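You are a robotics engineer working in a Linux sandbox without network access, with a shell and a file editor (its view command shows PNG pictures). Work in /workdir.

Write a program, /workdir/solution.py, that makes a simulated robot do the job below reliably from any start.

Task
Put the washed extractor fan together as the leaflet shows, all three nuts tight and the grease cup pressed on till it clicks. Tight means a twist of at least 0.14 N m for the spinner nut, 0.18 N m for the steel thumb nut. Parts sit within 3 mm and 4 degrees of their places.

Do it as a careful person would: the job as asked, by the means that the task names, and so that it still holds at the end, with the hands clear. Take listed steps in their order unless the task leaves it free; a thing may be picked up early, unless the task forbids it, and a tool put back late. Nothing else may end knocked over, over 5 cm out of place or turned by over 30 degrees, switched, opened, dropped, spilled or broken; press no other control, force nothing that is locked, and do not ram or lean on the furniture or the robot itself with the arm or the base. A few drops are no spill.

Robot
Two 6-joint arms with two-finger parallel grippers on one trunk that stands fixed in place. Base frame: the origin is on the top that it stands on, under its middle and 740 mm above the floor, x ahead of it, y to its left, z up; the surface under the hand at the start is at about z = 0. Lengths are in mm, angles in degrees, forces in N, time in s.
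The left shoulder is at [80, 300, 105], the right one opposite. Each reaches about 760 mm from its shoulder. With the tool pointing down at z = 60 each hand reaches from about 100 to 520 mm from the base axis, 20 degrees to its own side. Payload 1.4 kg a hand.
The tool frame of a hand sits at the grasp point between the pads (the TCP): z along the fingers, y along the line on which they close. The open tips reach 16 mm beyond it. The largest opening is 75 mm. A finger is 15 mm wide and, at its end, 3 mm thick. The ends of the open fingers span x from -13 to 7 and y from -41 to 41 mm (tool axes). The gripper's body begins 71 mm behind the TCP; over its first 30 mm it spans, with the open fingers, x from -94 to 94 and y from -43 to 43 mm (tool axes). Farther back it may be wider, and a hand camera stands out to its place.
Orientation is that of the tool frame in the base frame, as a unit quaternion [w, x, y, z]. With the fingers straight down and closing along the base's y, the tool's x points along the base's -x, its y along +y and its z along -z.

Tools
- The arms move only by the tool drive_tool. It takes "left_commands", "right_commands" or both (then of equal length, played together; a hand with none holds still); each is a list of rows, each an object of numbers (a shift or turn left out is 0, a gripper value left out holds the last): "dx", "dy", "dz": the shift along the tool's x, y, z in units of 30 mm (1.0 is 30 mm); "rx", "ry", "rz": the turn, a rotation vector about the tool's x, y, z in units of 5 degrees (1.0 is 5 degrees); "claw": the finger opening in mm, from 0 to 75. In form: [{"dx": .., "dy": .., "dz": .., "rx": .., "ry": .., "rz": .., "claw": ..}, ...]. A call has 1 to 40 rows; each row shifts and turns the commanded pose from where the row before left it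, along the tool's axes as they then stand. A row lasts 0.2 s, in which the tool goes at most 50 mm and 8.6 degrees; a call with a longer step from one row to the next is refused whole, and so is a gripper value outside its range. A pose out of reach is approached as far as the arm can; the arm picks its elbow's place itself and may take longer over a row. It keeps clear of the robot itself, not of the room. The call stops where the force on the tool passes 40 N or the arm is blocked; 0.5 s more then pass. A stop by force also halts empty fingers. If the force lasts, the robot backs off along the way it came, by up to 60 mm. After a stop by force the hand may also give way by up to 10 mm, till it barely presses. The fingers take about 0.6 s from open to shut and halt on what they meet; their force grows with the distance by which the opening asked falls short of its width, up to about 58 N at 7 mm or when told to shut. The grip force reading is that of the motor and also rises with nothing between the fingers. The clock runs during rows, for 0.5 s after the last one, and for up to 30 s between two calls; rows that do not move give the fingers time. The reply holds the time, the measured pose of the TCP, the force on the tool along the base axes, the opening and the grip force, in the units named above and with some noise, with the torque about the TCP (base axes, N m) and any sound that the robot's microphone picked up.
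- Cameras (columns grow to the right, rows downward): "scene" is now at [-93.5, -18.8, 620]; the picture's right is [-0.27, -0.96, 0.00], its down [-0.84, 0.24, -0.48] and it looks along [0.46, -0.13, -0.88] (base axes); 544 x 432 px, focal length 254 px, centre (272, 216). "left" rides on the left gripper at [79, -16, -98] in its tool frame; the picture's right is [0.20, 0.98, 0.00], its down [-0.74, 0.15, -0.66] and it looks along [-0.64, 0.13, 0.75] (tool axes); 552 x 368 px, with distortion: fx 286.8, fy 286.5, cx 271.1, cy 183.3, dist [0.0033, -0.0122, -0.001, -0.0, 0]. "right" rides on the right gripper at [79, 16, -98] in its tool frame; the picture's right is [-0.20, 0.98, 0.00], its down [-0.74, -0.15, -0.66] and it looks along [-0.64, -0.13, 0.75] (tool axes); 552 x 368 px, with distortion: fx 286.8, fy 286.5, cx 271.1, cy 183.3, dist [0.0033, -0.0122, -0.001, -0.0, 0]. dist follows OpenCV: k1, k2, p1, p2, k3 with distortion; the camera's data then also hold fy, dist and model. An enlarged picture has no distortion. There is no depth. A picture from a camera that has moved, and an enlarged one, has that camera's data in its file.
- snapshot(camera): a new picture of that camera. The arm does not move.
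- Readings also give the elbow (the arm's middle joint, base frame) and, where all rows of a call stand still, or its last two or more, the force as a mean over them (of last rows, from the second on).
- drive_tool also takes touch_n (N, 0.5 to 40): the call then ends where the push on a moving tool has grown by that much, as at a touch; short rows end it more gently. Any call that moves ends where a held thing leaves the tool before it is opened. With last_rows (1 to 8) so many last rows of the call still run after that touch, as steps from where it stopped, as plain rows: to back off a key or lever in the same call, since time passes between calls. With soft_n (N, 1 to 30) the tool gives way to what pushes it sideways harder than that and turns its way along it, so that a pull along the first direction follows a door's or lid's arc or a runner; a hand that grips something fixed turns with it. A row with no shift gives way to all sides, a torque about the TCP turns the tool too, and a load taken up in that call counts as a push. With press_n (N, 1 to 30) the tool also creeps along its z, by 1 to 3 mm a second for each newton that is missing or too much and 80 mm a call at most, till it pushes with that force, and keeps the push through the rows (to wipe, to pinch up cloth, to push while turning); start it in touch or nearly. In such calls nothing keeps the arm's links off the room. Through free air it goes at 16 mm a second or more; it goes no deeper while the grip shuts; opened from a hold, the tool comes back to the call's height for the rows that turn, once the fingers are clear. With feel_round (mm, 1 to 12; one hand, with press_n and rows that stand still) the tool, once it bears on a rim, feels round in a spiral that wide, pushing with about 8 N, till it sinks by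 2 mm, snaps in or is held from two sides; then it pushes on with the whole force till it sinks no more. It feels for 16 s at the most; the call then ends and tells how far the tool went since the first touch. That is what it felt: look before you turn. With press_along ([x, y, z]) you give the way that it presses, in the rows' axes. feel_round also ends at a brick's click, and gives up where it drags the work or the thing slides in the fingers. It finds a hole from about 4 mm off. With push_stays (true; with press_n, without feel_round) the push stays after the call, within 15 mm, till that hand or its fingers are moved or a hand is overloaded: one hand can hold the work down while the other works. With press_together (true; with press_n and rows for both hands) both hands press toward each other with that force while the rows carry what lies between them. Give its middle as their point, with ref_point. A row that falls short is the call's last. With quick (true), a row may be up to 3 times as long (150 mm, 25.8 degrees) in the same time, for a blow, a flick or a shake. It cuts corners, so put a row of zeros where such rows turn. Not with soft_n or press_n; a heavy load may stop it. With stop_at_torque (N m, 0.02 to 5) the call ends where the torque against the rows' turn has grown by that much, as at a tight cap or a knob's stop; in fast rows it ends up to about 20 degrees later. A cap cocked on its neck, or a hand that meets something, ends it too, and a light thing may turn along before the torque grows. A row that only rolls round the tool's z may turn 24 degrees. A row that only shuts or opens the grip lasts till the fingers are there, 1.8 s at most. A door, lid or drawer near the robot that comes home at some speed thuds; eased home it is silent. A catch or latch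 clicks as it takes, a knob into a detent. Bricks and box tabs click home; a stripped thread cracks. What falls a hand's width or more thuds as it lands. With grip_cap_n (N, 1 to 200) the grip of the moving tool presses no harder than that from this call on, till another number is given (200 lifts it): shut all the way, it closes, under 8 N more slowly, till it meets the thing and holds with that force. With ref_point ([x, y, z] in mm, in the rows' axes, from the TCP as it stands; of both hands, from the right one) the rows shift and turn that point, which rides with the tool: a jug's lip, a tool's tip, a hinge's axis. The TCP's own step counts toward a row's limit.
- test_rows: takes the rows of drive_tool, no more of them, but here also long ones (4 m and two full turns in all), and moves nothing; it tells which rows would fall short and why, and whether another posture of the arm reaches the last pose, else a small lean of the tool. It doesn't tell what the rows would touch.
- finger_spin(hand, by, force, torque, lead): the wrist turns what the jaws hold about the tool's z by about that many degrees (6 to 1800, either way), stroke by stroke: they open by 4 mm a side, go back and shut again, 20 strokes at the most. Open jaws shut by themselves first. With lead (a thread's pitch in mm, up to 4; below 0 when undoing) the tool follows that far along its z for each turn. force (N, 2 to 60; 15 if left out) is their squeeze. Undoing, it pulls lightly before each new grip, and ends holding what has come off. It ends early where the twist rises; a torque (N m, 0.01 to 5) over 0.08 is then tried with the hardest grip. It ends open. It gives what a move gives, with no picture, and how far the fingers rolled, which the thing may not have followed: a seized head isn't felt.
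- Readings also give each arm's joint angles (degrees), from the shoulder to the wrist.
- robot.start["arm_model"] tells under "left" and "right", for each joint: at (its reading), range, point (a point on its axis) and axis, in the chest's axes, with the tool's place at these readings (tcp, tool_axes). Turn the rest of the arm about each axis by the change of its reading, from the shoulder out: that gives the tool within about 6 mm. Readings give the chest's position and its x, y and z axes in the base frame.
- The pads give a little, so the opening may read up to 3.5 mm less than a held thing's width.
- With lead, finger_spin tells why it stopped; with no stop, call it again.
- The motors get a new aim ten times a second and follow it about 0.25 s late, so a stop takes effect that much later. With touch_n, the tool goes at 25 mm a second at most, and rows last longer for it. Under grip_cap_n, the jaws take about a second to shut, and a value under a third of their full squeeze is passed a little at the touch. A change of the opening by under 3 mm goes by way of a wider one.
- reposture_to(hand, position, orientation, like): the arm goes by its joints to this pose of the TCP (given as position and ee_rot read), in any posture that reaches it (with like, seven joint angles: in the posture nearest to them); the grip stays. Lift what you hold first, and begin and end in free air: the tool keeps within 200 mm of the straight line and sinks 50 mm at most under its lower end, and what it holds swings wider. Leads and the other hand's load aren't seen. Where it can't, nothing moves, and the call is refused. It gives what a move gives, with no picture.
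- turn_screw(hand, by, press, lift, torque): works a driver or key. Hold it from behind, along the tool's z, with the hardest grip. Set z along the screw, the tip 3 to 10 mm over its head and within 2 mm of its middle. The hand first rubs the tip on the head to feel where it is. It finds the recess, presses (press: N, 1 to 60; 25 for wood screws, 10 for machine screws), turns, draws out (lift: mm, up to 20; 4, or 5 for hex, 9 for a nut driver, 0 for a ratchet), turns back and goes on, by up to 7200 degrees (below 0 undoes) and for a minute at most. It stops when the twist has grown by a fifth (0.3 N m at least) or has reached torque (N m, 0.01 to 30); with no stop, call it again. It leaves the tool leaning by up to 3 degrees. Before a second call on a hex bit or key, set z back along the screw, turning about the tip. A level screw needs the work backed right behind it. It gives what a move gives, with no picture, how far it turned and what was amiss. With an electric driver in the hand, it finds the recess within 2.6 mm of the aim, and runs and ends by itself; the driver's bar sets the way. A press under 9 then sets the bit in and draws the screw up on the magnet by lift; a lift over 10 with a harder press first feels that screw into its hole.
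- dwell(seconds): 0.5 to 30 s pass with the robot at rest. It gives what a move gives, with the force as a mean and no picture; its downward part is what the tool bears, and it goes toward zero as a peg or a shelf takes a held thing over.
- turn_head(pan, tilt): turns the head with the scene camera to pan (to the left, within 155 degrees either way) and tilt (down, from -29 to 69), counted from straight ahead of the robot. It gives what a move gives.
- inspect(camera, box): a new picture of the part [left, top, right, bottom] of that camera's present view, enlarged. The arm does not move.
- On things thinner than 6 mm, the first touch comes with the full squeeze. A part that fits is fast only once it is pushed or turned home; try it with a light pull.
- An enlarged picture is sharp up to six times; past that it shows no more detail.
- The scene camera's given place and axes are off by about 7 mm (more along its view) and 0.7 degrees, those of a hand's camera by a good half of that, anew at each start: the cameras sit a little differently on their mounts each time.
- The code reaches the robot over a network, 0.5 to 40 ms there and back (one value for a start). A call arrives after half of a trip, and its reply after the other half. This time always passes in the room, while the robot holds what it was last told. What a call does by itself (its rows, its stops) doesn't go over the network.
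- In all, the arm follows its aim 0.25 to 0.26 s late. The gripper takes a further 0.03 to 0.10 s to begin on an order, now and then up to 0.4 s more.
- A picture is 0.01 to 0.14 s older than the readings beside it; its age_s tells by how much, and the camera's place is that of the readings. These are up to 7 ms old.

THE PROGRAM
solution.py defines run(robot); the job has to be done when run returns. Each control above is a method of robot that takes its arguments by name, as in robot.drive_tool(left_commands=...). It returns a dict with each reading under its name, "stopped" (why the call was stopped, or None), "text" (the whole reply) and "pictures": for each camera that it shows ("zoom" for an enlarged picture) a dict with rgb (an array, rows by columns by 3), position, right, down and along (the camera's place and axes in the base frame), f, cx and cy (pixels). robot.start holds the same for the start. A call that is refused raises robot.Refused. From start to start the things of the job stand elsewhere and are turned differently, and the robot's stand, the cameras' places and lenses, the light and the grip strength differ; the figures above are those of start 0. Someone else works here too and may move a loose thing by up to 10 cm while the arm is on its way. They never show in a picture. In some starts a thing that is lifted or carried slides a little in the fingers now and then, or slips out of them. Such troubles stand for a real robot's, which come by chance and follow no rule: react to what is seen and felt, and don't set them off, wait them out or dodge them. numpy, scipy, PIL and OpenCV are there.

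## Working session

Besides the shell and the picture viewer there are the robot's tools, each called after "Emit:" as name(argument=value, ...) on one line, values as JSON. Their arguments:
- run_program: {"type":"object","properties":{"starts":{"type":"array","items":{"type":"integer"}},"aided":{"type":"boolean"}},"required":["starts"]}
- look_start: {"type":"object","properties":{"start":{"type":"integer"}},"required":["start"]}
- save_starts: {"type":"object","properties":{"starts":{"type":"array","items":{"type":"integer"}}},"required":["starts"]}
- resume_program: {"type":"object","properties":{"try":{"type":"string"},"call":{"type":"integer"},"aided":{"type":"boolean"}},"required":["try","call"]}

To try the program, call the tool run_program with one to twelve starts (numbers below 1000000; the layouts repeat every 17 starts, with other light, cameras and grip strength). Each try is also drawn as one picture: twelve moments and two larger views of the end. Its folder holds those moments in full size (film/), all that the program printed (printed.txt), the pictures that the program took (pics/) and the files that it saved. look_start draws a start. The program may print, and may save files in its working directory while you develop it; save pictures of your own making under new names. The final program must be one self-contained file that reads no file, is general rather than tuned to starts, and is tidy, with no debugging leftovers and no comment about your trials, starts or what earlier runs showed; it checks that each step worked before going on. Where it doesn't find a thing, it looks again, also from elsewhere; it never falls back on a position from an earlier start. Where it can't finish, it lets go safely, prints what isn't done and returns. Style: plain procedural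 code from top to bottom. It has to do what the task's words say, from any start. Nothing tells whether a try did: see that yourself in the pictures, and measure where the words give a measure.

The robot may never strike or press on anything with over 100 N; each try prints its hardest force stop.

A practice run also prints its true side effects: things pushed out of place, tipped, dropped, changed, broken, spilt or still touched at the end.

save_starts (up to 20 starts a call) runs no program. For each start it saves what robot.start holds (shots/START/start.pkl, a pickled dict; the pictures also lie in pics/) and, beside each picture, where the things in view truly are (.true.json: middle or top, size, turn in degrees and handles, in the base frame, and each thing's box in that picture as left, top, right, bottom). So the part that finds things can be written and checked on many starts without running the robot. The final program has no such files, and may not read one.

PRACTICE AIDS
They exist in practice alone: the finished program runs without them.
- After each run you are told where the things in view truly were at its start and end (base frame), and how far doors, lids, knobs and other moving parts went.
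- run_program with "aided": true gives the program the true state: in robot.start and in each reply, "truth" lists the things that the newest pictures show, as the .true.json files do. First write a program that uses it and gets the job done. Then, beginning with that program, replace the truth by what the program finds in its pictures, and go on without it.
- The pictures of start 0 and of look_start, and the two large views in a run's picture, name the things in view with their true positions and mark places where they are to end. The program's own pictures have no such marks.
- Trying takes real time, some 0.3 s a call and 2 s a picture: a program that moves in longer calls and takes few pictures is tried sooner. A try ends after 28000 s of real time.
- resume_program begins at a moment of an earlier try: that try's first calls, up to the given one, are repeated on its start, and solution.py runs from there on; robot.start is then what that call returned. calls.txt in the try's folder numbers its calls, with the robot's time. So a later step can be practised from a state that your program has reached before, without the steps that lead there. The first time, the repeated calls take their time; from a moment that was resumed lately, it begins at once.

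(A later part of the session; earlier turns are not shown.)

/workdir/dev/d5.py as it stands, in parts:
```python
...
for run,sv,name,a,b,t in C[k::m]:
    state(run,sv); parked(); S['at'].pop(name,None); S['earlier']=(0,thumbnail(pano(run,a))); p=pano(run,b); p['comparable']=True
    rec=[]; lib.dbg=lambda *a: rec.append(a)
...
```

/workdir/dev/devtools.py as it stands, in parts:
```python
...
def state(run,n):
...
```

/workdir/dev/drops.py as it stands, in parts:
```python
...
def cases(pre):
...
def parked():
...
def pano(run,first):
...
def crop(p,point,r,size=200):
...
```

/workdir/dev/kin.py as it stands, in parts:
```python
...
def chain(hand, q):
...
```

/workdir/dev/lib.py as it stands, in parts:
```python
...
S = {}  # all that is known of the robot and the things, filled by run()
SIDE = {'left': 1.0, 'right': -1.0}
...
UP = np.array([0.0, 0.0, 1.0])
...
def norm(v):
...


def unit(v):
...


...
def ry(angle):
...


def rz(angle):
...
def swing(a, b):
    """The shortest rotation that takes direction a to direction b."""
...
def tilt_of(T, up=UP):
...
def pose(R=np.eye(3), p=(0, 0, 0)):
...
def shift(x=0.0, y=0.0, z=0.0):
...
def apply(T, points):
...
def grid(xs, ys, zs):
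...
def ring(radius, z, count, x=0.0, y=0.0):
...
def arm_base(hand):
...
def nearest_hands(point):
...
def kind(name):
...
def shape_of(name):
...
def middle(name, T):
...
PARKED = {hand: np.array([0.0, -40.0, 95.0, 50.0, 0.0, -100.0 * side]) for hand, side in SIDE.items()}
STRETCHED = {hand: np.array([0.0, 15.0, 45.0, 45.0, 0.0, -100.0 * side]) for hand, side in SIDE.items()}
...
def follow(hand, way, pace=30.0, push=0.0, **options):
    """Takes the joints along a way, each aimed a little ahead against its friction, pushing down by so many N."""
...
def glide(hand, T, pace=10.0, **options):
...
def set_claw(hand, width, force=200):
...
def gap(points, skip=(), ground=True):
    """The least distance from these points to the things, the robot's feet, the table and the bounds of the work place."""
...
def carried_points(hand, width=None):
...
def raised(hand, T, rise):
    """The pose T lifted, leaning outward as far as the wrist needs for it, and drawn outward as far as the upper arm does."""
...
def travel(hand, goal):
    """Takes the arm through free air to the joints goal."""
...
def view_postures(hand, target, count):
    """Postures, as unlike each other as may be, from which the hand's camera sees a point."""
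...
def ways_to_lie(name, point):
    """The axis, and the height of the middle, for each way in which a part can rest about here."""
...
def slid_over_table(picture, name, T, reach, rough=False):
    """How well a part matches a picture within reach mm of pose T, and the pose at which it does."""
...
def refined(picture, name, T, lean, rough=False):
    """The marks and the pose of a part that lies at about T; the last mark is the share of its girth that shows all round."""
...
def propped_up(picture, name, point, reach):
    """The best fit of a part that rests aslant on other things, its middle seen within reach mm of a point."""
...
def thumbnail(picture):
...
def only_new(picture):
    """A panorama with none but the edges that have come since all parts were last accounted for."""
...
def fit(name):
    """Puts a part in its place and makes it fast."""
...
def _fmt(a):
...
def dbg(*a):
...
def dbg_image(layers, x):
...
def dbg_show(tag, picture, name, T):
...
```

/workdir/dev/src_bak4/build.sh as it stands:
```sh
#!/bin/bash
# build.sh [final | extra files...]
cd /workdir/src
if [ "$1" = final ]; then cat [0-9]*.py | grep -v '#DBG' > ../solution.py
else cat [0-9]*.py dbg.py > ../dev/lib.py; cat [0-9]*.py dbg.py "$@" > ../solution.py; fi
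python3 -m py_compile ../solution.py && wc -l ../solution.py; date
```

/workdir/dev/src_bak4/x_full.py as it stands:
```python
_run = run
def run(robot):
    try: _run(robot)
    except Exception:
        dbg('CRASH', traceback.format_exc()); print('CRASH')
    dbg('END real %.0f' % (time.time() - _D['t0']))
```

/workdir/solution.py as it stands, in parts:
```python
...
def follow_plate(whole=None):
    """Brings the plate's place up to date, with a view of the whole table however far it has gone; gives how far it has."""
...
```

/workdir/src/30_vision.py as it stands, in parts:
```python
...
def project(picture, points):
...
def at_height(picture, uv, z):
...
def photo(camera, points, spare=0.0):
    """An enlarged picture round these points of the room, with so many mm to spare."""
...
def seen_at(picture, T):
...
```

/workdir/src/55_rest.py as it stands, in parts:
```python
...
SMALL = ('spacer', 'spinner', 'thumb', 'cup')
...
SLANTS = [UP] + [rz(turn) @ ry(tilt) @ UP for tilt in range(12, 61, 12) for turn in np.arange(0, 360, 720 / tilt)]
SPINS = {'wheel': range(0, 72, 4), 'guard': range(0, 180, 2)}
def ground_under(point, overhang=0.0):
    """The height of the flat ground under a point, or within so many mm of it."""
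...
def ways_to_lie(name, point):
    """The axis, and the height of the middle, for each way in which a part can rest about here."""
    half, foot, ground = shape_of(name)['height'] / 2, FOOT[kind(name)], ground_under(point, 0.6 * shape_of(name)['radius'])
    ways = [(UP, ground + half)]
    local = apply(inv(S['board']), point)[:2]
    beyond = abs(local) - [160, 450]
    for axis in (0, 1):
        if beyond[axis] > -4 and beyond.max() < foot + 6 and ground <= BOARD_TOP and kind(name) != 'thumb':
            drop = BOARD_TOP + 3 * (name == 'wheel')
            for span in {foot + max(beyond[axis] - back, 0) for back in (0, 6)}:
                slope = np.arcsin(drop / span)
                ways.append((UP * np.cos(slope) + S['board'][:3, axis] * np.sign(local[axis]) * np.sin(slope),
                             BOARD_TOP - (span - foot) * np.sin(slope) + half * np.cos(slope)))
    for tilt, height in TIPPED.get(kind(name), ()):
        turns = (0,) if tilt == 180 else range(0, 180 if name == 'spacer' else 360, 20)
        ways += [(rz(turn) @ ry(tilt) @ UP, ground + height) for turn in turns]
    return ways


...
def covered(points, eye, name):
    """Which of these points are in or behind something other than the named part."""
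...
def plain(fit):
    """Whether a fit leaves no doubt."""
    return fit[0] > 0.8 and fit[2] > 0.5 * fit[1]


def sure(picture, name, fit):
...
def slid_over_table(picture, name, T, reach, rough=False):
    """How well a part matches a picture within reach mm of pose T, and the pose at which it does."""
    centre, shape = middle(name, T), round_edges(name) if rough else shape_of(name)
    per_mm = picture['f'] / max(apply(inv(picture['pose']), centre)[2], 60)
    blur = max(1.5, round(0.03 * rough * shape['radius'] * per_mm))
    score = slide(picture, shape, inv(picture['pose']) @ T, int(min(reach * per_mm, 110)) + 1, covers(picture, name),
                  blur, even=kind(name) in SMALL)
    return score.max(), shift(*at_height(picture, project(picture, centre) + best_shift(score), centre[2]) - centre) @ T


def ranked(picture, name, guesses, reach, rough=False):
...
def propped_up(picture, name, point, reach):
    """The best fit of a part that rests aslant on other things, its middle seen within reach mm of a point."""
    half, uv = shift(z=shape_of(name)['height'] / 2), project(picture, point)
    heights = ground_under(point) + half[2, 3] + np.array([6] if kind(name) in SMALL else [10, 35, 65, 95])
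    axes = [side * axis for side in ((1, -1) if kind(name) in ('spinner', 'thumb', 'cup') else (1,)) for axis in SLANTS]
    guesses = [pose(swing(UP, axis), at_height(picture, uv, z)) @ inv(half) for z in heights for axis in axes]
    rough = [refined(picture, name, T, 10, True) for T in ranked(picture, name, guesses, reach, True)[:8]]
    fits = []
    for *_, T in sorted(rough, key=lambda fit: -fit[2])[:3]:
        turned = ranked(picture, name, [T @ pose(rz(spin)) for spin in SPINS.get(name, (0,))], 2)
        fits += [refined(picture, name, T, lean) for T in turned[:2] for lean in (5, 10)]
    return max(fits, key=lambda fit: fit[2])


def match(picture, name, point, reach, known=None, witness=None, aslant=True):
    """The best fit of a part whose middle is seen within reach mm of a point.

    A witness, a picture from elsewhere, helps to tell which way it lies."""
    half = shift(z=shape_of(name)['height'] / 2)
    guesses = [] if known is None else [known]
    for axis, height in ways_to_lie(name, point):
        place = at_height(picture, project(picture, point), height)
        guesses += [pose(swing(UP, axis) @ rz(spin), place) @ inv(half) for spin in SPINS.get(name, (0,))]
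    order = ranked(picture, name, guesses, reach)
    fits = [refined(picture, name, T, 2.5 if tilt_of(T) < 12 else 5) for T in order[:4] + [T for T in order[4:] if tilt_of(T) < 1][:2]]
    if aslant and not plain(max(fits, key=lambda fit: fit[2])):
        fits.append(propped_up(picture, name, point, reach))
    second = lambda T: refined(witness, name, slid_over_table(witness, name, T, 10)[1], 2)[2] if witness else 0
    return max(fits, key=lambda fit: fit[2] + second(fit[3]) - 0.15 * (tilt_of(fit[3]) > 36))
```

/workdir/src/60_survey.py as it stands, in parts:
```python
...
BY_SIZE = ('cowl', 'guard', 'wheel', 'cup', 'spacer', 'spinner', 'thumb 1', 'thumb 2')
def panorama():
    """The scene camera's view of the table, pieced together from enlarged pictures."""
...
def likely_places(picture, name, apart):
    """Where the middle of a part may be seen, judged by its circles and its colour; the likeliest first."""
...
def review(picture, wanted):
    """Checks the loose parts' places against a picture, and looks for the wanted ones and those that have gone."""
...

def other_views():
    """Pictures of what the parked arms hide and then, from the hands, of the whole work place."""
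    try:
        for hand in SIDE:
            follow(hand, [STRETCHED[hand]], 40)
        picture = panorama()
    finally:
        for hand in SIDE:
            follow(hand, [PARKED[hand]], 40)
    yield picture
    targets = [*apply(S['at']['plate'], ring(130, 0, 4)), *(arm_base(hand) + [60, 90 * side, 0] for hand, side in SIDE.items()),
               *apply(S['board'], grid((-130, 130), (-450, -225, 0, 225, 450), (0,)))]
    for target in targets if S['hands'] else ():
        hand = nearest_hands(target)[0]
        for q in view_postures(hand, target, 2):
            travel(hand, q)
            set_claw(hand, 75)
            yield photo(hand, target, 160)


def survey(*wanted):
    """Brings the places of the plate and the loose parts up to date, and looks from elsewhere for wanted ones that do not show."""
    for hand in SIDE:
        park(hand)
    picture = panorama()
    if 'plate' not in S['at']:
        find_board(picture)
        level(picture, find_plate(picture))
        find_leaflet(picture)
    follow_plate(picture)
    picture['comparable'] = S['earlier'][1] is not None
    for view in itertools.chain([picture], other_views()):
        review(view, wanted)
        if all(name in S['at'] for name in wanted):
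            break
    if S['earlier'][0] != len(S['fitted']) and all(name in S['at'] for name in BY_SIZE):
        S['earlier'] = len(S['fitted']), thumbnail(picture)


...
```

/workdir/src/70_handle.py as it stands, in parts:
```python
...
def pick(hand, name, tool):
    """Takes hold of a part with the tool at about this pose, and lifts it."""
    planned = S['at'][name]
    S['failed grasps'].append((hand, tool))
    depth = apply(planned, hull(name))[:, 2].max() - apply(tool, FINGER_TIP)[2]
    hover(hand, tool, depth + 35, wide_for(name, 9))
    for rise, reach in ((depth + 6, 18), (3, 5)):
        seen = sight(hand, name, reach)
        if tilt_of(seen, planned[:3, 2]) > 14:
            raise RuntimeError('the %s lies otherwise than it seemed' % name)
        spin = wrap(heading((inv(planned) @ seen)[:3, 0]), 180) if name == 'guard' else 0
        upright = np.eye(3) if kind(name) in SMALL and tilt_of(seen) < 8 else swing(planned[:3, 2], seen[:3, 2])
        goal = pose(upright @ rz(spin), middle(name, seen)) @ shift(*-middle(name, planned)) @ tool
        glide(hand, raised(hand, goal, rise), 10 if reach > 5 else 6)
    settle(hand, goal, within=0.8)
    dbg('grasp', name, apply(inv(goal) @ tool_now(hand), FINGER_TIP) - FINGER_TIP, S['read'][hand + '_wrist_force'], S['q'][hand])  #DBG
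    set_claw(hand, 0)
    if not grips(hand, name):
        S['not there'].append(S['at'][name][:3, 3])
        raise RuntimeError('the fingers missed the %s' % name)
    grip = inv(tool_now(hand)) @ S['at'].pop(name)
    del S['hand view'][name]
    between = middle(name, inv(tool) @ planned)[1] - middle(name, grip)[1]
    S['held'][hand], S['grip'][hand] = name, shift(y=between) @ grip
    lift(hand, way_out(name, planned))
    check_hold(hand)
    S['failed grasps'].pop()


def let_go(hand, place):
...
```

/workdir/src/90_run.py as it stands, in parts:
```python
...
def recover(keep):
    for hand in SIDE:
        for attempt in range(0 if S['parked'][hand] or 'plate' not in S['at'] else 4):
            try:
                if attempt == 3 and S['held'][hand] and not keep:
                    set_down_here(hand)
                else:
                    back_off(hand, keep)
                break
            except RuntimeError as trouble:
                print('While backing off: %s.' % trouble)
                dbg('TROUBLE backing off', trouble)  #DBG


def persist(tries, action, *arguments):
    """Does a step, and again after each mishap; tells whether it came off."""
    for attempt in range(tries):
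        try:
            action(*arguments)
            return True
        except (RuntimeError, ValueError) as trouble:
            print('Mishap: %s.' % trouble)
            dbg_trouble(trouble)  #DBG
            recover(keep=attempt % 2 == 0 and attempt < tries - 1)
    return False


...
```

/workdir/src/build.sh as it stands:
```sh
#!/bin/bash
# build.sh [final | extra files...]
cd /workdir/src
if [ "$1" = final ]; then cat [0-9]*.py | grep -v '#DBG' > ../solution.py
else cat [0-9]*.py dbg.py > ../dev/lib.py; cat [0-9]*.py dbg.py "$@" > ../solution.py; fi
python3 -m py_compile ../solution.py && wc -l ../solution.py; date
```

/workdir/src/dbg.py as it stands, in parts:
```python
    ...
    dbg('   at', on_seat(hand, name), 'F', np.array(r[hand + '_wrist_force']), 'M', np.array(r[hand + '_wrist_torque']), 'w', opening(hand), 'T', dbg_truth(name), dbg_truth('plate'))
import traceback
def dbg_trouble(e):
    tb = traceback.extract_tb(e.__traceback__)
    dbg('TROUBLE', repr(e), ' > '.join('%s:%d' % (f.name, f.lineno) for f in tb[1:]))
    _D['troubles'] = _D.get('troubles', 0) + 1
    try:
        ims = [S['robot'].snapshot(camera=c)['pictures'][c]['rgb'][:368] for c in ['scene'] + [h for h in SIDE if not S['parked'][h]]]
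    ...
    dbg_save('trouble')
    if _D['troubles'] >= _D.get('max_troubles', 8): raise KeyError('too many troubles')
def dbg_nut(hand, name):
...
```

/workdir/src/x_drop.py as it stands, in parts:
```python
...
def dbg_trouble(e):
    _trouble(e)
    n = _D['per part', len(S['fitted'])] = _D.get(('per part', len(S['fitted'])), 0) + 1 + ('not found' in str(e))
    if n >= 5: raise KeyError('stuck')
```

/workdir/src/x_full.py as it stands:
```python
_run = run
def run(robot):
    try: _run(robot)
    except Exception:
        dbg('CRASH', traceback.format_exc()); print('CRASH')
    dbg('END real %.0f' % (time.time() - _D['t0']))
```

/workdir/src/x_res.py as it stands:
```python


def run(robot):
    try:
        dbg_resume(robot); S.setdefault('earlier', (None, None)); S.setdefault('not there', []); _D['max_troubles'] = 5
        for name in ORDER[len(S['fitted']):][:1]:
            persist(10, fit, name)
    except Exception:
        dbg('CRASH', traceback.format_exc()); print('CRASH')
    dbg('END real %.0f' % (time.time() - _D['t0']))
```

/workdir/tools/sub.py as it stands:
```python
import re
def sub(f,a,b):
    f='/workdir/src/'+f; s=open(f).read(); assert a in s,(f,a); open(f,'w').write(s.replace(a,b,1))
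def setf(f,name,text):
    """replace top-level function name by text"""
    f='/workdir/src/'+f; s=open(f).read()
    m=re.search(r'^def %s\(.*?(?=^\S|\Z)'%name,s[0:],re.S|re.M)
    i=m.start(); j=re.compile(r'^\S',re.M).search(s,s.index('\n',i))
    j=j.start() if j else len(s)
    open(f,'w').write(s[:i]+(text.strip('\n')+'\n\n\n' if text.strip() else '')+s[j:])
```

```bash
cd /workdir/dev; cat > /tmp/v2.py <<'E'
import sys; sys.path.insert(0,'/workdir/dev')
from drops import *
ims=[]
for c in cases('030_start89'):
    run,sv,name,a,b,t=c
    if name!='thumb 1': continue
    state(run,sv); parked(); S['at'].pop(name,None); p=pano(run,b)
    d=S['at']['plate'][:3,3]-[u for u in S['start']['truth'] if 'plate' in u['name']][0]['centre']; d[2]=0; print(d)
    for turn in (240,250,260,280):
        T=pose(swing(UP,rz(turn)@ry(90)@UP),np.array([271,-67,21.])+d)@shift(z=-8)
        s,T2=slid_over_table(p,name,T,12); f=refined(p,name,T2,5); print(turn,s,lib._fmt(f))
        ims.append(crop(p,[271,-67,21],30,260)(dbg_image([(p,shape_of(name),seen_at(p,f[3]))],None)))
    for ax,h in ways_to_lie(name,np.array([271,-67,21.]))[:19:2]: print('%.2f'%slid_over_table(p,name,pose(swing(UP,ax),np.array([271,-67,21.])+d)@shift(z=-8),12)[0],end=' ')
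cv2.imwrite('/tmp/m.png',np.hstack(ims)[...,::-1])
E
python3 /tmp/v2.py
```

```text
[ 9.37 -6.26  0.  ]
240 0.1463759 (0.66 1.00 0.17 P[281.81 -65.78  20.54] z[-0.387, -0.922, -0.017] h-23.3)
250 0.2728105 (0.68 1.00 0.09 P[281.58 -65.8   21.42] z[-0.347, -0.938, 0.004] h-20.2)
260 0.15815753 (0.66 1.00 0.11 P[281.54 -64.95  21.25] z[-0.278, -0.96, -0.032] h-16.5)
280 0.13742748 (0.39 1.00 -0.12 P[268.75 -62.33  19.98] z[0.102, -0.99, 0.097] h4.9)
0.20 0.12 0.13 0.21 0.22 0.24 0.21 0.20 0.17 0.19 
```

View /tmp/m.png

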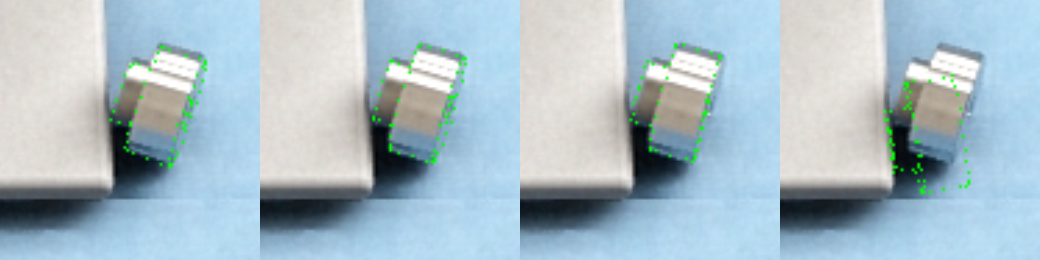

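```bash
cd /workdir/dev; cat > /tmp/v3.py <<'E'
import sys; sys.path.insert(0,'/workdir/dev')
from drops import *
ims=[]
for c in cases('030_start101'):
    run,sv,name,a,b,t=c
    if name!='wheel': continue
    state(run,sv); parked(); S['at'].pop(name,None); S['earlier']=(0,thumbnail(pano(run,a))); p=pano(run,b); new=only_new(p)
    d=S['at']['plate'][:3,3]-[u for u in S['start']['truth'] if 'plate' in u['name']][0]['centre']; d[2]=0; print(d, S['at'].keys())
    rec=[]; _r=refined
    def r2(*a,**k):
        f=_r(*a,**k); rec.append(f); return f
    lib.refined=r2
    for q in (p,new):
        rec.clear(); f=propped_up(q,name,np.array(t[0][:3])+d,48)
        for g in rec: print(lib._fmt(g))
        print()
        im=dbg_image([(q,shape_of(name),seen_at(p,f[3]))],None)
        if q is new: im[(abs(q['gx']).sum(-1)==0)]//=3
        ims.append(crop(p,t[0][:3],110,500)(np.uint8(np.clip(im*1.6,0,255))))
cv2.imwrite('/tmp/m.png',np.hstack(ims)[...,::-1])
E
python3 /tmp/v3.py
```

```text
[10.27 -0.83  0.  ] dict_keys(['plate', 'leaflet', 'cowl', 'guard', 'cup', 'spinner', 'thumb 1', 'thumb 2', 'spacer'])
(0.96 1.00 0.06 P[383.56 367.63  26.43] z[0.748, 0.527, 0.402] h-25.5)
(0.96 1.00 0.06 P[383.25 367.63  26.64] z[0.758, 0.517, 0.399] h-19.6)
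(0.76 1.00 0.00 P[368.11 395.72  21.5 ] z[0.365, 0.581, 0.727] h-8.1)
(0.90 1.00 0.00 P[324.18 304.8   29.51] z[-0.25, 0.902, 0.352] h9.4)
(0.74 0.82 0.01 P[400.09 331.92  30.11] z[0.919, -0.24, 0.312] h34.9)
(0.72 1.00 0.01 P[321.02 357.76  76.86] z[0.377, 0.576, 0.725] h-8.6)
(0.64 1.00 0.01 P[408.69 373.21  22.84] z[0.171, 0.731, 0.661] h-4.0)
(0.57 1.00 -0.01 P[407.71 319.36  28.2 ] z[0.088, 0.887, 0.452] h-3.0)
(0.38 0.88 -0.09 P[382.3  367.67  27.28] z[0.791, 0.497, 0.358] h47.5)
(0.35 0.90 -0.15 P[384.1  367.59  26.05] z[0.724, 0.529, 0.442] h42.6)
(0.36 0.92 -0.10 P[383.95 366.66  26.66] z[0.719, 0.565, 0.405] h89.4)
(0.27 0.93 -0.12 P[385.   367.33  25.62] z[0.679, 0.611, 0.407] h87.8)
(0.32 0.90 -0.18 P[384.3 367.7  25.8] z[0.725, 0.53, 0.44] h41.5)
(0.35 0.88 -0.09 P[383.42 368.67  26.09] z[0.79, 0.495, 0.363] h42.5)
(0.37 0.88 -0.09 P[382.56 367.77  27.07] z[0.787, 0.501, 0.36] h48.4)
(0.35 0.90 -0.15 P[383.79 367.45  26.34] z[0.732, 0.529, 0.429] h45.9)
(0.26 0.80 -0.22 P[400.16 330.98  29.81] z[0.912, -0.208, 0.353] h70.4)
(0.30 0.73 -0.12 P[398.15 333.75  31.97] z[0.974, -0.196, 0.117] h76.2)
(0.31 0.74 -0.10 P[398.27 332.9   31.93] z[0.959, -0.217, 0.184] h72.5)
(0.34 0.73 -0.09 P[399.57 333.82  30.5 ] z[0.96, -0.215, 0.18] h72.7)

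(0.96 1.00 0.06 P[383.57 367.64  26.42] z[0.748, 0.527, 0.403] h-25.5)
(0.96 1.00 0.06 P[383.24 367.63  26.65] z[0.758, 0.517, 0.399] h-19.6)
(0.60 1.00 0.01 P[368.41 395.27  21.07] z[0.352, 0.598, 0.721] h-7.6)
(0.90 1.00 0.00 P[324.18 304.8   29.51] z[-0.25, 0.902, 0.352] h9.4)
(0.74 0.82 0.01 P[400.09 331.92  30.1 ] z[0.919, -0.24, 0.313] h34.9)
(0.55 1.00 0.01 P[321.92 356.64  76.08] z[0.341, 0.611, 0.714] h-7.2)
(0.57 1.00 -0.01 P[407.71 319.36  28.21] z[0.088, 0.887, 0.453] h-3.0)
(0.85 1.00 -0.00 P[321.08 302.35  33.73] z[-0.249, 0.903, 0.351] h11.9)
(0.36 0.88 -0.09 P[382.07 367.46  27.46] z[0.79, 0.502, 0.352] h48.8)
(0.33 0.97 -0.20 P[389.62 369.62  22.25] z[0.643, 0.547, 0.536] h34.4)
(0.36 0.92 -0.10 P[383.93 366.68  26.66] z[0.72, 0.564, 0.404] h89.4)
(0.31 0.92 -0.11 P[384.33 366.16  26.6 ] z[0.645, 0.64, 0.418] h87.0)
(0.32 0.90 -0.18 P[384.31 367.71  25.79] z[0.725, 0.53, 0.44] h41.5)
(0.35 0.88 -0.12 P[383.86 369.21  25.77] z[0.781, 0.488, 0.39] h35.1)
(0.32 0.92 -0.18 P[383.35 367.62  26.62] z[0.759, 0.528, 0.381] h-27.5)
(0.30 0.93 -0.15 P[382.21 364.34  29.38] z[0.621, 0.715, 0.32] h-20.2)
(0.28 0.75 -0.19 P[399.77 332.58  30.44] z[0.921, -0.258, 0.291] h69.2)
(0.32 0.72 -0.12 P[399.77 334.81  30.27] z[0.975, -0.196, 0.109] h76.5)
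(0.30 0.74 -0.12 P[398.27 332.89  31.89] z[0.96, -0.215, 0.18] h72.7)
(0.30 0.73 -0.11 P[399.92 334.43  29.98] z[0.96, -0.224, 0.17] h72.5)
```

View /tmp/m.png

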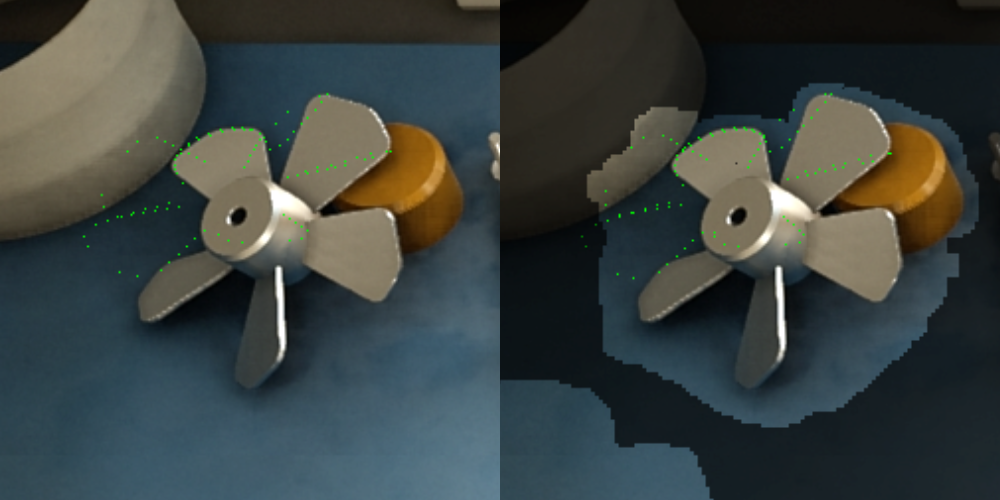

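```bash
cd /workdir/dev; cat > /tmp/e.py <<'E'
from sub import *
sub('55_rest.py',"even=kind(name) in SMALL)","even=rough or kind(name) in SMALL)")
sub('55_rest.py',"else 360, 20)","else 360, 12)")
sub('55_rest.py',"""    axes = [side * axis for side in ((1, -1) if kind(name) in ('spinner', 'thumb', 'cup') else (1,)) for axis in SLANTS]
""","""    axes = [side * axis for side in ((1, -1) if kind(name) in ('spinner', 'thumb', 'cup') else (1,)) for axis in SLANTS
            if abs(axis @ unit(picture['pose'][:3, 3] - point)) > 0.3]
""")
sub('55_rest.py',"- 0.15 * (tilt_of(fit[3]) > 36)","- 0.06 * (tilt_of(fit[3]) > 36)")
setf('60_survey.py','search','''
def doubts(T):
    """How often a hand has found nothing, or something else, at about this place."""
    return sum(norm(T[:3, 3] - point) < 20 for point in S['not there'])


def search(picture, name):
    """Looks for a loose part all over a picture, and harder where something has changed; gives its pose or None."""
    radius, eye, fits = shape_of(name)['radius'], picture['pose'][:3, 3], []
    settled = lambda least: any(plain(fit) and fit[2] > least and not doubts(fit[3]) for fit in fits)
    points = likely_places(picture, name, 3 + radius / 7)
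    for point in points[~covered(points, eye, name)][:8]:
        if not settled(0.6):
            fits.append(match(picture, name, point, 18 if name == 'cowl' else 6, aslant=False))
            dbg('  try', name, point, fits[-1])  #DBG
    if 'hint' in picture and not settled(0.5):
        fits.append(match(picture, name, picture['hint'], 15 + radius / 2))
        dbg('  hint', name, picture['hint'], fits[-1]); dbg_show('hint' + name, picture, name, fits[-1][3])  #DBG
    if 'changes' in picture and not settled(0.5):
        new, top = only_new(picture), ground_under(S['at']['plate'][:3, 3])
        for point in likely_places(new, name, radius)[:3]:
            high = at_height(picture, project(picture, point), top + shape_of(name)['height'] / 2)
            point = high if ground_under(high) == top else point
            found, share, proof, T = match(new, name, point, 12 + radius / 2)
            fits.append((found, share, proof + 0.15, T))
            dbg('  new', name, point, fits[-1])  #DBG
            if all(norm(point - other) > 20 for other in picture['changes']):
                picture['changes'].append(point)
    fits = [fit for fit in fits if sure(picture, name, fit) and doubts(fit[3]) < 2]
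    return max(fits, key=lambda fit: fit[2] - 0.2 * doubts(fit[3]), default=[None])[-1]
''')
setf('60_survey.py','other_views','''
def other_views(hints):
    """Pictures of what the parked arms hide; then, from the hands, close ones of the hints and wide ones of the whole work place."""
    try:
        for hand in SIDE:
            follow(hand, [STRETCHED[hand]], 40)
        picture = panorama()
    finally:
        for hand in SIDE:
            follow(hand, [PARKED[hand]], 40)
    yield picture
    targets = [*hints, *apply(S['at']['plate'], ring(130, 0, 4)), *(arm_base(hand) + [60, 90 * side, 0] for hand, side in SIDE.items()),
               *apply(S['board'], grid((-130, 130), (-450, -225, 0, 225, 450), (0,)))]
    for count, target in enumerate(targets if S['hands'] else ()):
        hand = nearest_hands(target)[0]
        for q in view_postures(hand, target, 2):
            travel(hand, q)
            set_claw(hand, 75)
            if count < len(hints):
                yield dict(photo(hand, target, 45), hint=target)
                yield dict(photo(hand, target, 130), hint=target)
            else:
                yield photo(hand, target, 160)
''')
sub('60_survey.py',"""    picture['comparable'] = S['earlier'][1] is not None
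    for view in itertools.chain([picture], other_views()):
        review(view, wanted)
        if all(name in S['at'] for name in wanted):
            break
    if S['earlier'][0] != len(S['fitted']) and all(name in S['at'] for name in BY_SIZE):
        S['earlier'] = len(S['fitted']), thumbnail(picture)
""","""    if S['earlier'][1] is not None:
        picture['changes'] = []
    for view in itertools.chain([picture], other_views(picture.get('changes', []))):
        review(view, wanted)
        if all(name in S['at'] for name in wanted):
            if wanted and S['earlier'][0] != len(S['fitted']) and known <= set(S['at']):
                S['earlier'] = len(S['fitted']), thumbnail(picture)
            return
    S['not there'].clear()
""")
sub('60_survey.py',"""    picture = panorama()
    if 'plate' not in S['at']:""","""    picture, known = panorama(), set(S['at'])
    if 'plate' not in S['at']:""")
sub('70_handle.py',"""        if tilt_of(seen, planned[:3, 2]) > 14:
            raise RuntimeError('the %s lies otherwise than it seemed' % name)
""","")
sub('70_handle.py',"""        glide(hand, raised(hand, goal, rise), 10 if reach > 5 else 6)
""","""        if tilt_of(seen, planned[:3, 2]) > 14 or gap(apply(goal, carried_points(hand)) + 6 * UP, skip=[name], ground=False) < -2:
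            S['not there'].append(planned[:3, 3])
            raise RuntimeError('the %s lies otherwise than it seemed' % name)
        glide(hand, raised(hand, goal, rise), 10 if reach > 5 else 6)
""")
sub('70_handle.py',"""    S['failed grasps'].pop()
""","""    S['failed grasps'].pop()
    S['not there'].clear()
""")
E
PYTHONPATH=../tools python3 /tmp/e.py; ../src/build.sh x_drop.py x_full.py; sed -i "s/p\['comparable'\]=True/p['changes']=[]/" d5.py; (timeout 575 python3 d5.py 0/2 '030*,028*,027*' > /tmp/a.txt & timeout 575 python3 d5.py 1/2 '030*,028*,027*' > /tmp/b.txt; wait); cat /tmp/a.txt /tmp/b.txt | wc -l; sort /tmp/a.txt /tmp/b.txt | grep -v ', [0-5]\] off .* tilt [0-5] [0-9/]*$' | cut -c1-150
```

```text
2125 ../solution.py
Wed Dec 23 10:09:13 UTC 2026
135
start101 wheel 12s true [351, 355, 38, 108, 20] None N44/89/9 N40/89/10 N14/54/-9
start61 thumb 2 6s true [275, 54, 19, -169, 46] None 70/100/20 N46/100/13 N0/0/15 N0/0/15
start68 cowl 1s true [405, 6, 58, -138, 7] off [2 5 6] tilt 6 96/100/60
start68 thumb 1 3s true [299, -386, 16, 47, 0] off [2 5 0] tilt 0 89/100/58 89/100/58
start68 wheel 2s true [253, -14, 32, 74, 11] off [0 2 5] tilt 10 88/100/58
start69 spacer 2s true [287, 41, 29, 44, 25] off [ 5  7 -6] tilt 22 81/100/37 N93/100/98
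start71 spacer 3s true [294, 115, 30, -72, 29] off [ 4 -5 -7] tilt 34 81/100/34 N95/100/81
start73 spacer 2s true [197, 229, 20, -68, 56] off [-7 -4 -2] tilt 57 69/100/18 N88/100/104
start75 cowl 16s true [444, 276, 68, -121, 11] off [-7  9  6] tilt 11 N93/100/79 N34/96/-10 N29/100/-9
start75 cup 1s true [504, 214, 20, 72, 169] off [ 2 14 -5] tilt 169 91/88/78
start75 wheel 2s true [358, 161, 42, -28, 17] off [-3 14 -3] tilt 16 94/98/52
start76 cup 1s true [408, 127, 24, 165, 180] off [-9 -1  1] tilt 179 98/72/79
start76 spinner 1s true [405, -79, 23, -101, 89] off [-9  0  0] tilt 89 81/100/64
start77 spinner 6s true [340, 200, 30, 37, 180] off [-5  3 10] tilt 179 74/94/32 72/94/30 N80/94/57 N60/78/33 N65/94/25
start79 cup 6s true [505, 223, 22, 57, 163] off [-3 -4 -1] tilt 162 76/100/55 N92/100/99 N93/100/90
start79 spacer 3s true [322, -69, 19, 27, 90] off [-7 -5  1] tilt 89 84/100/39 N84/100/54
start80 cowl 16s true [430, 445, 68, 87, 12] off [-8 -7  5] tilt 11 N94/100/79 N96/100/79 N8/85/-18
start82 wheel 12s true [320, -115, 41, 15, 18] off [-3  2 -2] tilt 17 N93/100/76 N35/97/-4 N8/100/-30
start83 spacer 2s true [246, 81, 25, 25, 0] off [-5  9  1] tilt 0 N88/100/91
start84 cowl 21s true [462, 254, 67, -7, 18] off [-7  3  6] tilt 17 N95/94/68 N40/100/0 N43/100/4
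start85 thumb 2 4s true [78, -496, 8, 25, 0] off [13 -8  0] tilt 0 100/62/51 100/62/51
start85 wheel 1s true [262, -24, 34, 76, 13] off [  7 -10   2] tilt 13 93/100/66
start86 spacer 2s true [355, -3, 13, 31, 0] off [1 9 0] tilt 0 85/57/42 N85/57/57
start86 spinner 1s true [378, -15, 18, 31, 180] off [1 9 0] tilt 178 91/100/69
start86 thumb 1 1s true [178, 12, 31, 113, 29] off [0 8 0] tilt 33 97/100/75
start89 cowl 14s true [480, 330, 68, 112, 12] off [ 7 -9  5] tilt 11 N88/99/66 N30/100/-11 N39/100/-8
start89 spinner 1s true [178, -168, 15, 18, 23] off [ 7 -6  1] tilt 23 84/100/70
start89 thumb 1 7s true [271, -67, 20, 160, 90] None N67/100/24 N66/100/20 N21/100/-26
start91 spacer 1s true [360, -196, 49, 26, 0] None N86/28/29
start91 thumb 1 1s true [351, -325, 16, 90, 180] off [-3  0  1] tilt 177 85/100/80
start93 thumb 2 7s true [145, 86, 123, -14, 0] None N18/100/-26 N16/100/-26 N13/100/-26
start95 guard 56s true [261, -37, 26, 32, 5] off [ 3 12 -2] tilt 3 76/98/62 N75/98/76 N15/100/-48 N11/100/-25
start96 cup 4s true [387, 98, 131, 127, 0] off [ 1 -1  1] tilt 0 N94/100/104
start96 spinner 6s true [269, 16, 35, -59, 26] off [0 0 3] tilt 25 58/100/17 58/100/18 N88/100/92 N61/100/30 N17/100/-27
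start97 cup 8s true [420, 280, 24, 9, 0] None N28/96/-16 N52/27/18 N5/100/-58
start97 guard 43s true [362, 78, 67, -122, 38] None N44/12/15 N69/100/28 N3/59/-38
start98 cowl 29s true [319, -70, 80, 170, 22] off [1 3 5] tilt 22 N85/97/69 N20/100/-18 N28/89/-17
start98 spinner 6s true [311, -506, 21, -52, 12] off [4 4 5] tilt 12 86/92/41 75/97/46 N92/100/101 N24/100/-3 N36/100/6
start99 thumb 2 7s true [365, -343, 19, 23, 46] None N23/100/-19 N31/100/-6 N58/48/26
start99 wheel 6s true [292, -105, 39, 46, 13] off [ -2 -14  -1] tilt 12 N94/100/80
start99 wheel 9s true [300, -110, 40, 45, 17] off [ -1 -14  -1] tilt 16 N94/100/79 N13/100/-15 N15/38/-3
```

```bash
cd /workdir/dev; cat > /tmp/v3.py <<'E'
import sys; sys.path.insert(0,'/workdir/dev')
from drops import *
ims=[]
for c in cases('030_start101'):
    run,sv,name,a,b,t=c
    if name!='wheel': continue
    state(run,sv); parked(); S['at'].pop(name,None); S['earlier']=(0,thumbnail(pano(run,a))); p=pano(run,b); new=only_new(p)
    d=S['at']['plate'][:3,3]-[u for u in S['start']['truth'] if 'plate' in u['name']][0]['centre']; d[2]=0
    print(likely_places(new,name,72)[:4], likely_places(new,name,15)[:8])
    c=np.array(t[0][:3])+d
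    L=[(slid_over_table(new,name,pose(swing(UP,ax),c)@shift(z=-16),48,True),ax) for ax in SLANTS]
    for (s,T),ax in sorted(L,key=lambda o:-o[0][0])[:6]: print('%.2f'%s,lib._fmt(T),lib._fmt(refined(new,name,T,10,True)))
    L=[(slid_over_table(new,name,pose(swing(UP,ax),c)@shift(z=-16),10,True),ax) for ax in SLANTS]
    for (s,T),ax in sorted(L,key=lambda o:-o[0][0])[:4]: print('near %.2f'%s,lib._fmt(T),lib._fmt(refined(new,name,T,10,True)))
    print(lib._fmt(propped_up(new,name,c,48)))
E
python3 /tmp/v3.py
```

```text
[[ 406.  382.   20.]
 [ 330.  380.   20.]
 [ 146.  414.   20.]
 [ 748. -746.   20.]] [[406. 382.  20.]
 [330. 380.  20.]
 [372. 366.  20.]
 [358. 310.  20.]
 [322. 356.  20.]
 [422. 334.  20.]
 [402. 334.  20.]
 [374. 404.  20.]]
0.40 P[381.35 365.35  30.  ] z[0.701, 0.509, 0.5] h-19.5 (0.96 1.00 0.05 P[380.71 365.45  29.69] z[0.75, 0.529, 0.398] h-25.8)
0.34 P[409.26 344.53  27.29] z[-0.0, -0.743, 0.669] h-0.0 (0.41 0.76 -0.02 P[408.4  340.84  25.34] z[0.049, -0.652, 0.757] h2.0)
0.34 P[379.89 368.75  30.  ] z[0.791, 0.352, 0.5] h-17.7 (0.92 1.00 0.06 P[380.28 365.35  30.03] z[0.759, 0.518, 0.395] h-19.9)
0.34 P[413.51 344.39  27.29] z[-0.192, -0.718, 0.669] h-4.8 (0.41 0.71 -0.03 P[412.55 345.49  25.58] z[-0.102, -0.711, 0.695] h-1.0)
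0.33 P[417.57 342.56  27.29] z[-0.372, -0.644, 0.669] h-8.9 (0.42 0.69 -0.03 P[416.68 342.52  25.39] z[-0.308, -0.611, 0.729] h-5.8)
0.33 P[405.01 343.86  27.29] z[0.192, -0.718, 0.669] h4.8 (0.35 0.74 -0.04 P[405.58 340.04  26.15] z[0.202, -0.637, 0.744] h4.9)
near 0.31 P[365.65 345.32  23.38] z[-0.203, 0.352, 0.914] h2.2 (0.88 1.00 0.12 P[362.38 344.9   27.33] z[-0.233, 0.275, 0.933] h2.7)
near 0.30 P[361.85 349.28  22.35] z[-0.104, 0.18, 0.978] h0.5 (0.88 1.00 0.12 P[362.4  345.14  27.11] z[-0.229, 0.27, 0.935] h2.3)
near 0.29 P[370.22 349.99  23.38] z[-0.352, 0.203, 0.914] h2.3 (0.88 1.00 0.11 P[363.22 345.68  26.41] z[-0.235, 0.267, 0.935] h0.5)
near 0.27 P[374.02 345.99  25.06] z[-0.45, 0.378, 0.809] h6.0 (0.86 1.00 0.11 P[363.22 345.37  26.7 ] z[-0.241, 0.274, 0.931] h1.0)
(0.23 0.70 -0.18 P[434.23 325.65  24.7 ] z[-0.769, -0.008, 0.639] h50.4)
```

```bash
cd /workdir/dev; cat > /tmp/e.py <<'E'
from sub import *
setf('55_rest.py','propped_up','''
def propped_up(picture, name, point, reach):
    """The best fit of a part that rests aslant on other things, its middle seen within reach mm of a point."""
    half, uv = shift(z=shape_of(name)['height'] / 2), project(picture, point)
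    on_plate = norm(apply(inv(S['at']['plate']), point)[:2]) < 110
    rises = np.array([6, 28, 52][:3 if on_plate else 1] if kind(name) in SMALL else [10, 35, 65, 95])
    axes = [side * axis for side in ((1, -1) if kind(name) in ('spinner', 'thumb', 'cup') else (1,)) for axis in SLANTS
            if abs(axis @ unit(picture['pose'][:3, 3] - point)) > 0.3]
    guesses = [pose(swing(UP, axis), at_height(picture, uv, z)) @ inv(half) for z in ground_under(point) + half[2, 3] + rises for axis in axes]
    rough, sights, fits = [], [], []
    for T in ranked(picture, name, guesses, reach, True):
        sights.append(at_height(picture, project(picture, middle(name, T)), point[2]))
        if len(rough) < 12 and (norm(np.array(sights) - sights[-1]) < 14).sum() <= (2 if name == 'wheel' else 6):
            rough.append(refined(picture, name, T, 10, True))
    for *_, T in sorted(rough, key=lambda fit: -fit[2])[:3]:
        turned = ranked(picture, name, [T @ pose(rz(spin)) for spin in SPINS.get(name, (0,))], 2)
        fits += [refined(picture, name, T, lean) for T in turned[:2] for lean in (5, 10)]
    return max(fits, key=lambda fit: fit[2])
''')
E
PYTHONPATH=../tools python3 /tmp/e.py; ../src/build.sh x_drop.py x_full.py; R='101wheel|97guard|91spacer|98cowl|99wheel|8[049]cowl|82wheel|96spinner|77spinner|79cup|(69|71|73)spacer'; (timeout 575 python3 d5.py 0/2 '030*,028*' $R > /tmp/a.txt & timeout 575 python3 d5.py 1/2 '030*,028*' $R > /tmp/b.txt; wait); sort /tmp/a.txt /tmp/b.txt | cut -c1-150
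```

```text
2129 ../solution.py
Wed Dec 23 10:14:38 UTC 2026
start101 wheel 9s true [351, 355, 38, 108, 20] off [ 6 -7  6] tilt 20 N92/100/64 N92/100/64 N14/54/-9
start69 spacer 3s true [287, 41, 29, 44, 25] off [ 5  7 -6] tilt 22 81/100/37 N93/100/98
start71 spacer 3s true [294, 115, 30, -72, 29] off [ 4 -5 -7] tilt 34 81/100/34 N95/100/81
start73 spacer 2s true [197, 229, 20, -68, 56] off [-7 -4 -2] tilt 57 69/100/18 N88/100/104
start77 spinner 9s true [340, 200, 30, 37, 180] off [-5  3 10] tilt 179 74/94/32 72/94/30 N80/94/57 N60/78/33 N79/94/48
start79 cup 6s true [505, 223, 22, 57, 163] off [-3 -4 -1] tilt 162 76/100/55 N92/100/99 N93/100/90
start80 cowl 21s true [430, 445, 68, 87, 12] off [-8 -7  5] tilt 11 N94/100/79 N96/100/79 N8/85/-18
start82 wheel 9s true [320, -115, 41, 15, 18] off [-7  3  4] tilt 18 N93/100/76 N95/100/80 N19/100/-13
start84 cowl 18s true [462, 254, 67, -7, 18] off [-7  3  6] tilt 17 N95/94/68 N39/100/8 N43/100/4
start89 cowl 13s true [480, 330, 68, 112, 12] off [ 7 -9  5] tilt 11 N88/99/66 N30/100/-11 N39/100/-8
start91 spacer 2s true [360, -196, 49, 26, 0] None N86/28/29
start96 spinner 9s true [269, 16, 35, -59, 26] off [-3  0  8] tilt 25 58/100/17 58/100/18 N91/100/94 N70/100/34 N17/100/-27
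start97 guard 45s true [362, 78, 67, -122, 38] None N44/12/15 N63/100/28 N4/59/-49
start98 cowl 31s true [319, -70, 80, 170, 22] off [1 3 5] tilt 22 N85/97/69 N20/100/-18 N28/89/-17
start99 wheel 4s true [292, -105, 39, 46, 13] off [ -2 -14  -1] tilt 12 N94/100/80
start99 wheel 8s true [300, -110, 40, 45, 17] off [ -1 -14  -1] tilt 16 N94/100/79 N13/100/-15 N13/39/-2
```

```bash
cd /workdir/dev; cat > /tmp/e.py <<'E'
from sub import *
import re,glob
sub('55_rest.py',"return fit[0] > 0.8 and fit[2] > 0.5 * fit[1]","found, share, proof, _ = fit\n    return found > 0.8 and share > 0.4 and proof > 0.5 * share")
sub('90_run.py',"except (RuntimeError, ValueError) as trouble","except Exception as trouble")
sub('90_run.py',"            except RuntimeError as trouble","            except Exception as trouble")
sub('dbg.py',"raise KeyError('too many troubles')","raise _Stuck('too many troubles')")
sub('dbg.py',"import traceback\n","import traceback\nclass _Stuck(BaseException): pass\n")
sub('x_drop.py',"raise KeyError('stuck')","raise _Stuck('stuck')")
sub('x_drop.py',"n >= 5","n >= 6")
sub('x_full.py',"except Exception","except (Exception, _Stuck)")
sub('x_res.py',"except Exception","except (Exception, _Stuck)")
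E
PYTHONPATH=../tools python3 /tmp/e.py; grep -n -B1 'raise RuntimeError' ../src/[0-9]*.py | grep -v '^--' | cut -c8-170
```

```text
10_geom.py-26-    if not condition:
10_geom.py:27:        raise RuntimeError(mishap)
40_motion.py-27-    except S['robot'].Refused as refusal:
40_motion.py:28:        raise RuntimeError('%s was refused: %s' % (name, refusal))
40_motion.py-113-        if reply['stopped']:
40_motion.py:114:            raise RuntimeError(reply['stopped'])
40_motion.py-115-        if 'out of reach' in reply['text']:
40_motion.py:116:            raise RuntimeError('the %s arm fell short' % hand)
40_motion.py-273-            return lifted
40_motion.py:274:    raise RuntimeError('the %s hand cannot rise here' % hand)
40_motion.py-318-    if best[0] < 6:
40_motion.py:319:        raise RuntimeError('no clear way for the %s arm' % hand)
50_calib.py-40-    if np.mean([mark[0] for mark in marks]) < 0.5:
50_calib.py:41:        raise RuntimeError('the %s fingers are not seen' % hand)
50_calib.py-77-    if len(views) < 4 or follow_plate() > 1.5:
50_calib.py:78:        raise RuntimeError('the %s hand got no steady view of the plate' % hand)
50_calib.py-90-        S['errors'][hand] = np.zeros(18)
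50_calib.py:91:        raise RuntimeError('the %s arm could not be calibrated' % hand)
60_survey.py-60-    if share < 0.3:
60_survey.py:61:        raise RuntimeError('the board is not found')
60_survey.py-74-    if not options:
60_survey.py:75:        raise RuntimeError('the plate is not found')
60_survey.py-87-    if min(marks[0][0], marks[2][0]) < 0.45:
60_survey.py:88:        raise RuntimeError('the plate is not found')
60_survey.py-124-    elif still[0] < 0.45 and still[1] > 0.1:
60_survey.py:125:        raise RuntimeError('the plate is not where it was')
60_survey.py-254-    if name not in S['at']:
60_survey.py:255:        raise RuntimeError('the %s is not found' % name)
70_handle.py-99-        S['not there'].append(S['at'].pop(name)[:3, 3])
70_handle.py:100:        raise RuntimeError('the %s is not where it was' % name)
70_handle.py-113-    if not grips(hand, name):
70_handle.py:114:        raise RuntimeError('the %s has left the fingers' % name)
70_handle.py-126-    if found < 0.5:
70_handle.py:127:        raise RuntimeError('the %s is not held as it should be' % name)
70_handle.py-143-            S['not there'].append(planned[:3, 3])
70_handle.py:144:            raise RuntimeError('the %s lies otherwise than it seemed' % name)
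70_handle.py-150-        S['not there'].append(S['at'][name][:3, 3])
70_handle.py:151:        raise RuntimeError('the fingers missed the %s' % name)
70_handle.py-245-    if tool is None:
70_handle.py:246:        raise RuntimeError('there is no place to put the %s down' % name)
80_fit.py-19-    if follow_plate() > 5:
80_fit.py:20:        raise RuntimeError('the plate has moved')
80_fit.py-50-        if easy < 0:
80_fit.py:51:            raise RuntimeError('the %s cannot be fitted as it is held' % name)
80_fit.py-86-                return
80_fit.py:87:    raise RuntimeError('the %s does not go on' % name)
80_fit.py-105-    if not best[0]:
80_fit.py:106:        raise RuntimeError('there is no room to turn the %s' % name)
80_fit.py-144-        S['fitted'].remove(name)
80_fit.py:145:        raise RuntimeError('the %s has come off its thread' % name)
80_fit.py-157-        if not grips(hand, name):
80_fit.py:158:            raise RuntimeError('the fingers missed the %s' % name)
80_fit.py-173-            return hand
80_fit.py:174:    raise RuntimeError('the %s does not get tight' % name)
80_fit.py-184-    if not S['clicked']:
80_fit.py:185:        raise RuntimeError('the cup does not click')
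80_fit.py-235-            break
80_fit.py:236:    raise RuntimeError('no hand can take the %s' % name)
80_fit.py-252-            if not (S['clicked'] if name == 'cup' else sits(hand, name, STOP.get(kind(name), 0.0))):
80_fit.py:253:                raise RuntimeError('the %s does not sit right' % name)
80_fit.py-256-    if kind(name) in NUTS and not sits(screw_down(name), name):
80_fit.py:257:        raise RuntimeError('the %s is tight but not down' % name)
```

```bash
cd /workdir/dev; cat > /tmp/e.py <<'E'
import re,glob
inv={"reply['stopped']":"not reply['stopped']","'out of reach' in reply['text']":"'out of reach' not in reply['text']","best[0] < 6":"best[0] > 6",
"np.mean([mark[0] for mark in marks]) < 0.5":"np.mean([mark[0] for mark in marks]) > 0.5","len(views) < 4 or follow_plate() > 1.5":"len(views) >= 4 and follow_plate() < 1.5",
"share < 0.3":"share > 0.3","min(marks[0][0], marks[2][0]) < 0.45":"min(marks[0][0], marks[2][0]) > 0.45","name not in S['at']":"name in S['at']","found < 0.5":"found >= 0.5",
"tool is None":"tool is not None","follow_plate() > 5":"follow_plate() < 5","easy < 0":"easy >= 0"}
def f(m):
    c=m.group(2)
    if c in inv: c=inv[c]
    else:
        assert c.startswith('not '),c
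        c=c[4:]
        if c[0]=='(' : c=c[1:-1]
    return '%sdemand(%s, %s)\n'%(m.group(1),c,m.group(3))
for p in sorted(glob.glob('../src/[2-9]*.py')):
    s=open(p).read(); s=re.sub(r'^( +)if (.*):\n +raise RuntimeError\((.*)\)\n',f,s,flags=re.M); open(p,'w').write(s)
E
python3 /tmp/e.py; ../src/build.sh x_drop.py x_full.py; grep -c demand ../solution.py; cp -r ../src src_bak5
```

```text
2119 ../solution.py
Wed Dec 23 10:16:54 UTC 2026
16Traceback (most recent call last):
  File "/tmp/e.py", line 15, in <module>
    s=open(p).read(); s=re.sub(r'^( +)if (.*):\n +raise RuntimeError\((.*)\)\n',f,s,flags=re.M); open(p,'w').write(s)
                        ~~~~~~^^^^^^^^^^^^^^^^^^^^^^^^^^^^^^^^^^^^^^^^^^^^^^^^^^^^^^^^^^^^^^^^^
    return _compile(pattern, flags).sub(repl, string, count)
           ~~~~~~~~~~~~~~~~~~~~~~~~~~~~^^^^^^^^^^^^^^^^^^^^^
  File "/tmp/e.py", line 10, in f
    assert c.startswith('not '),c
           ~~~~~~~~~~~~^^^^^^^^
AssertionError: kind(name) in NUTS and not sits(screw_down(name), name)
```

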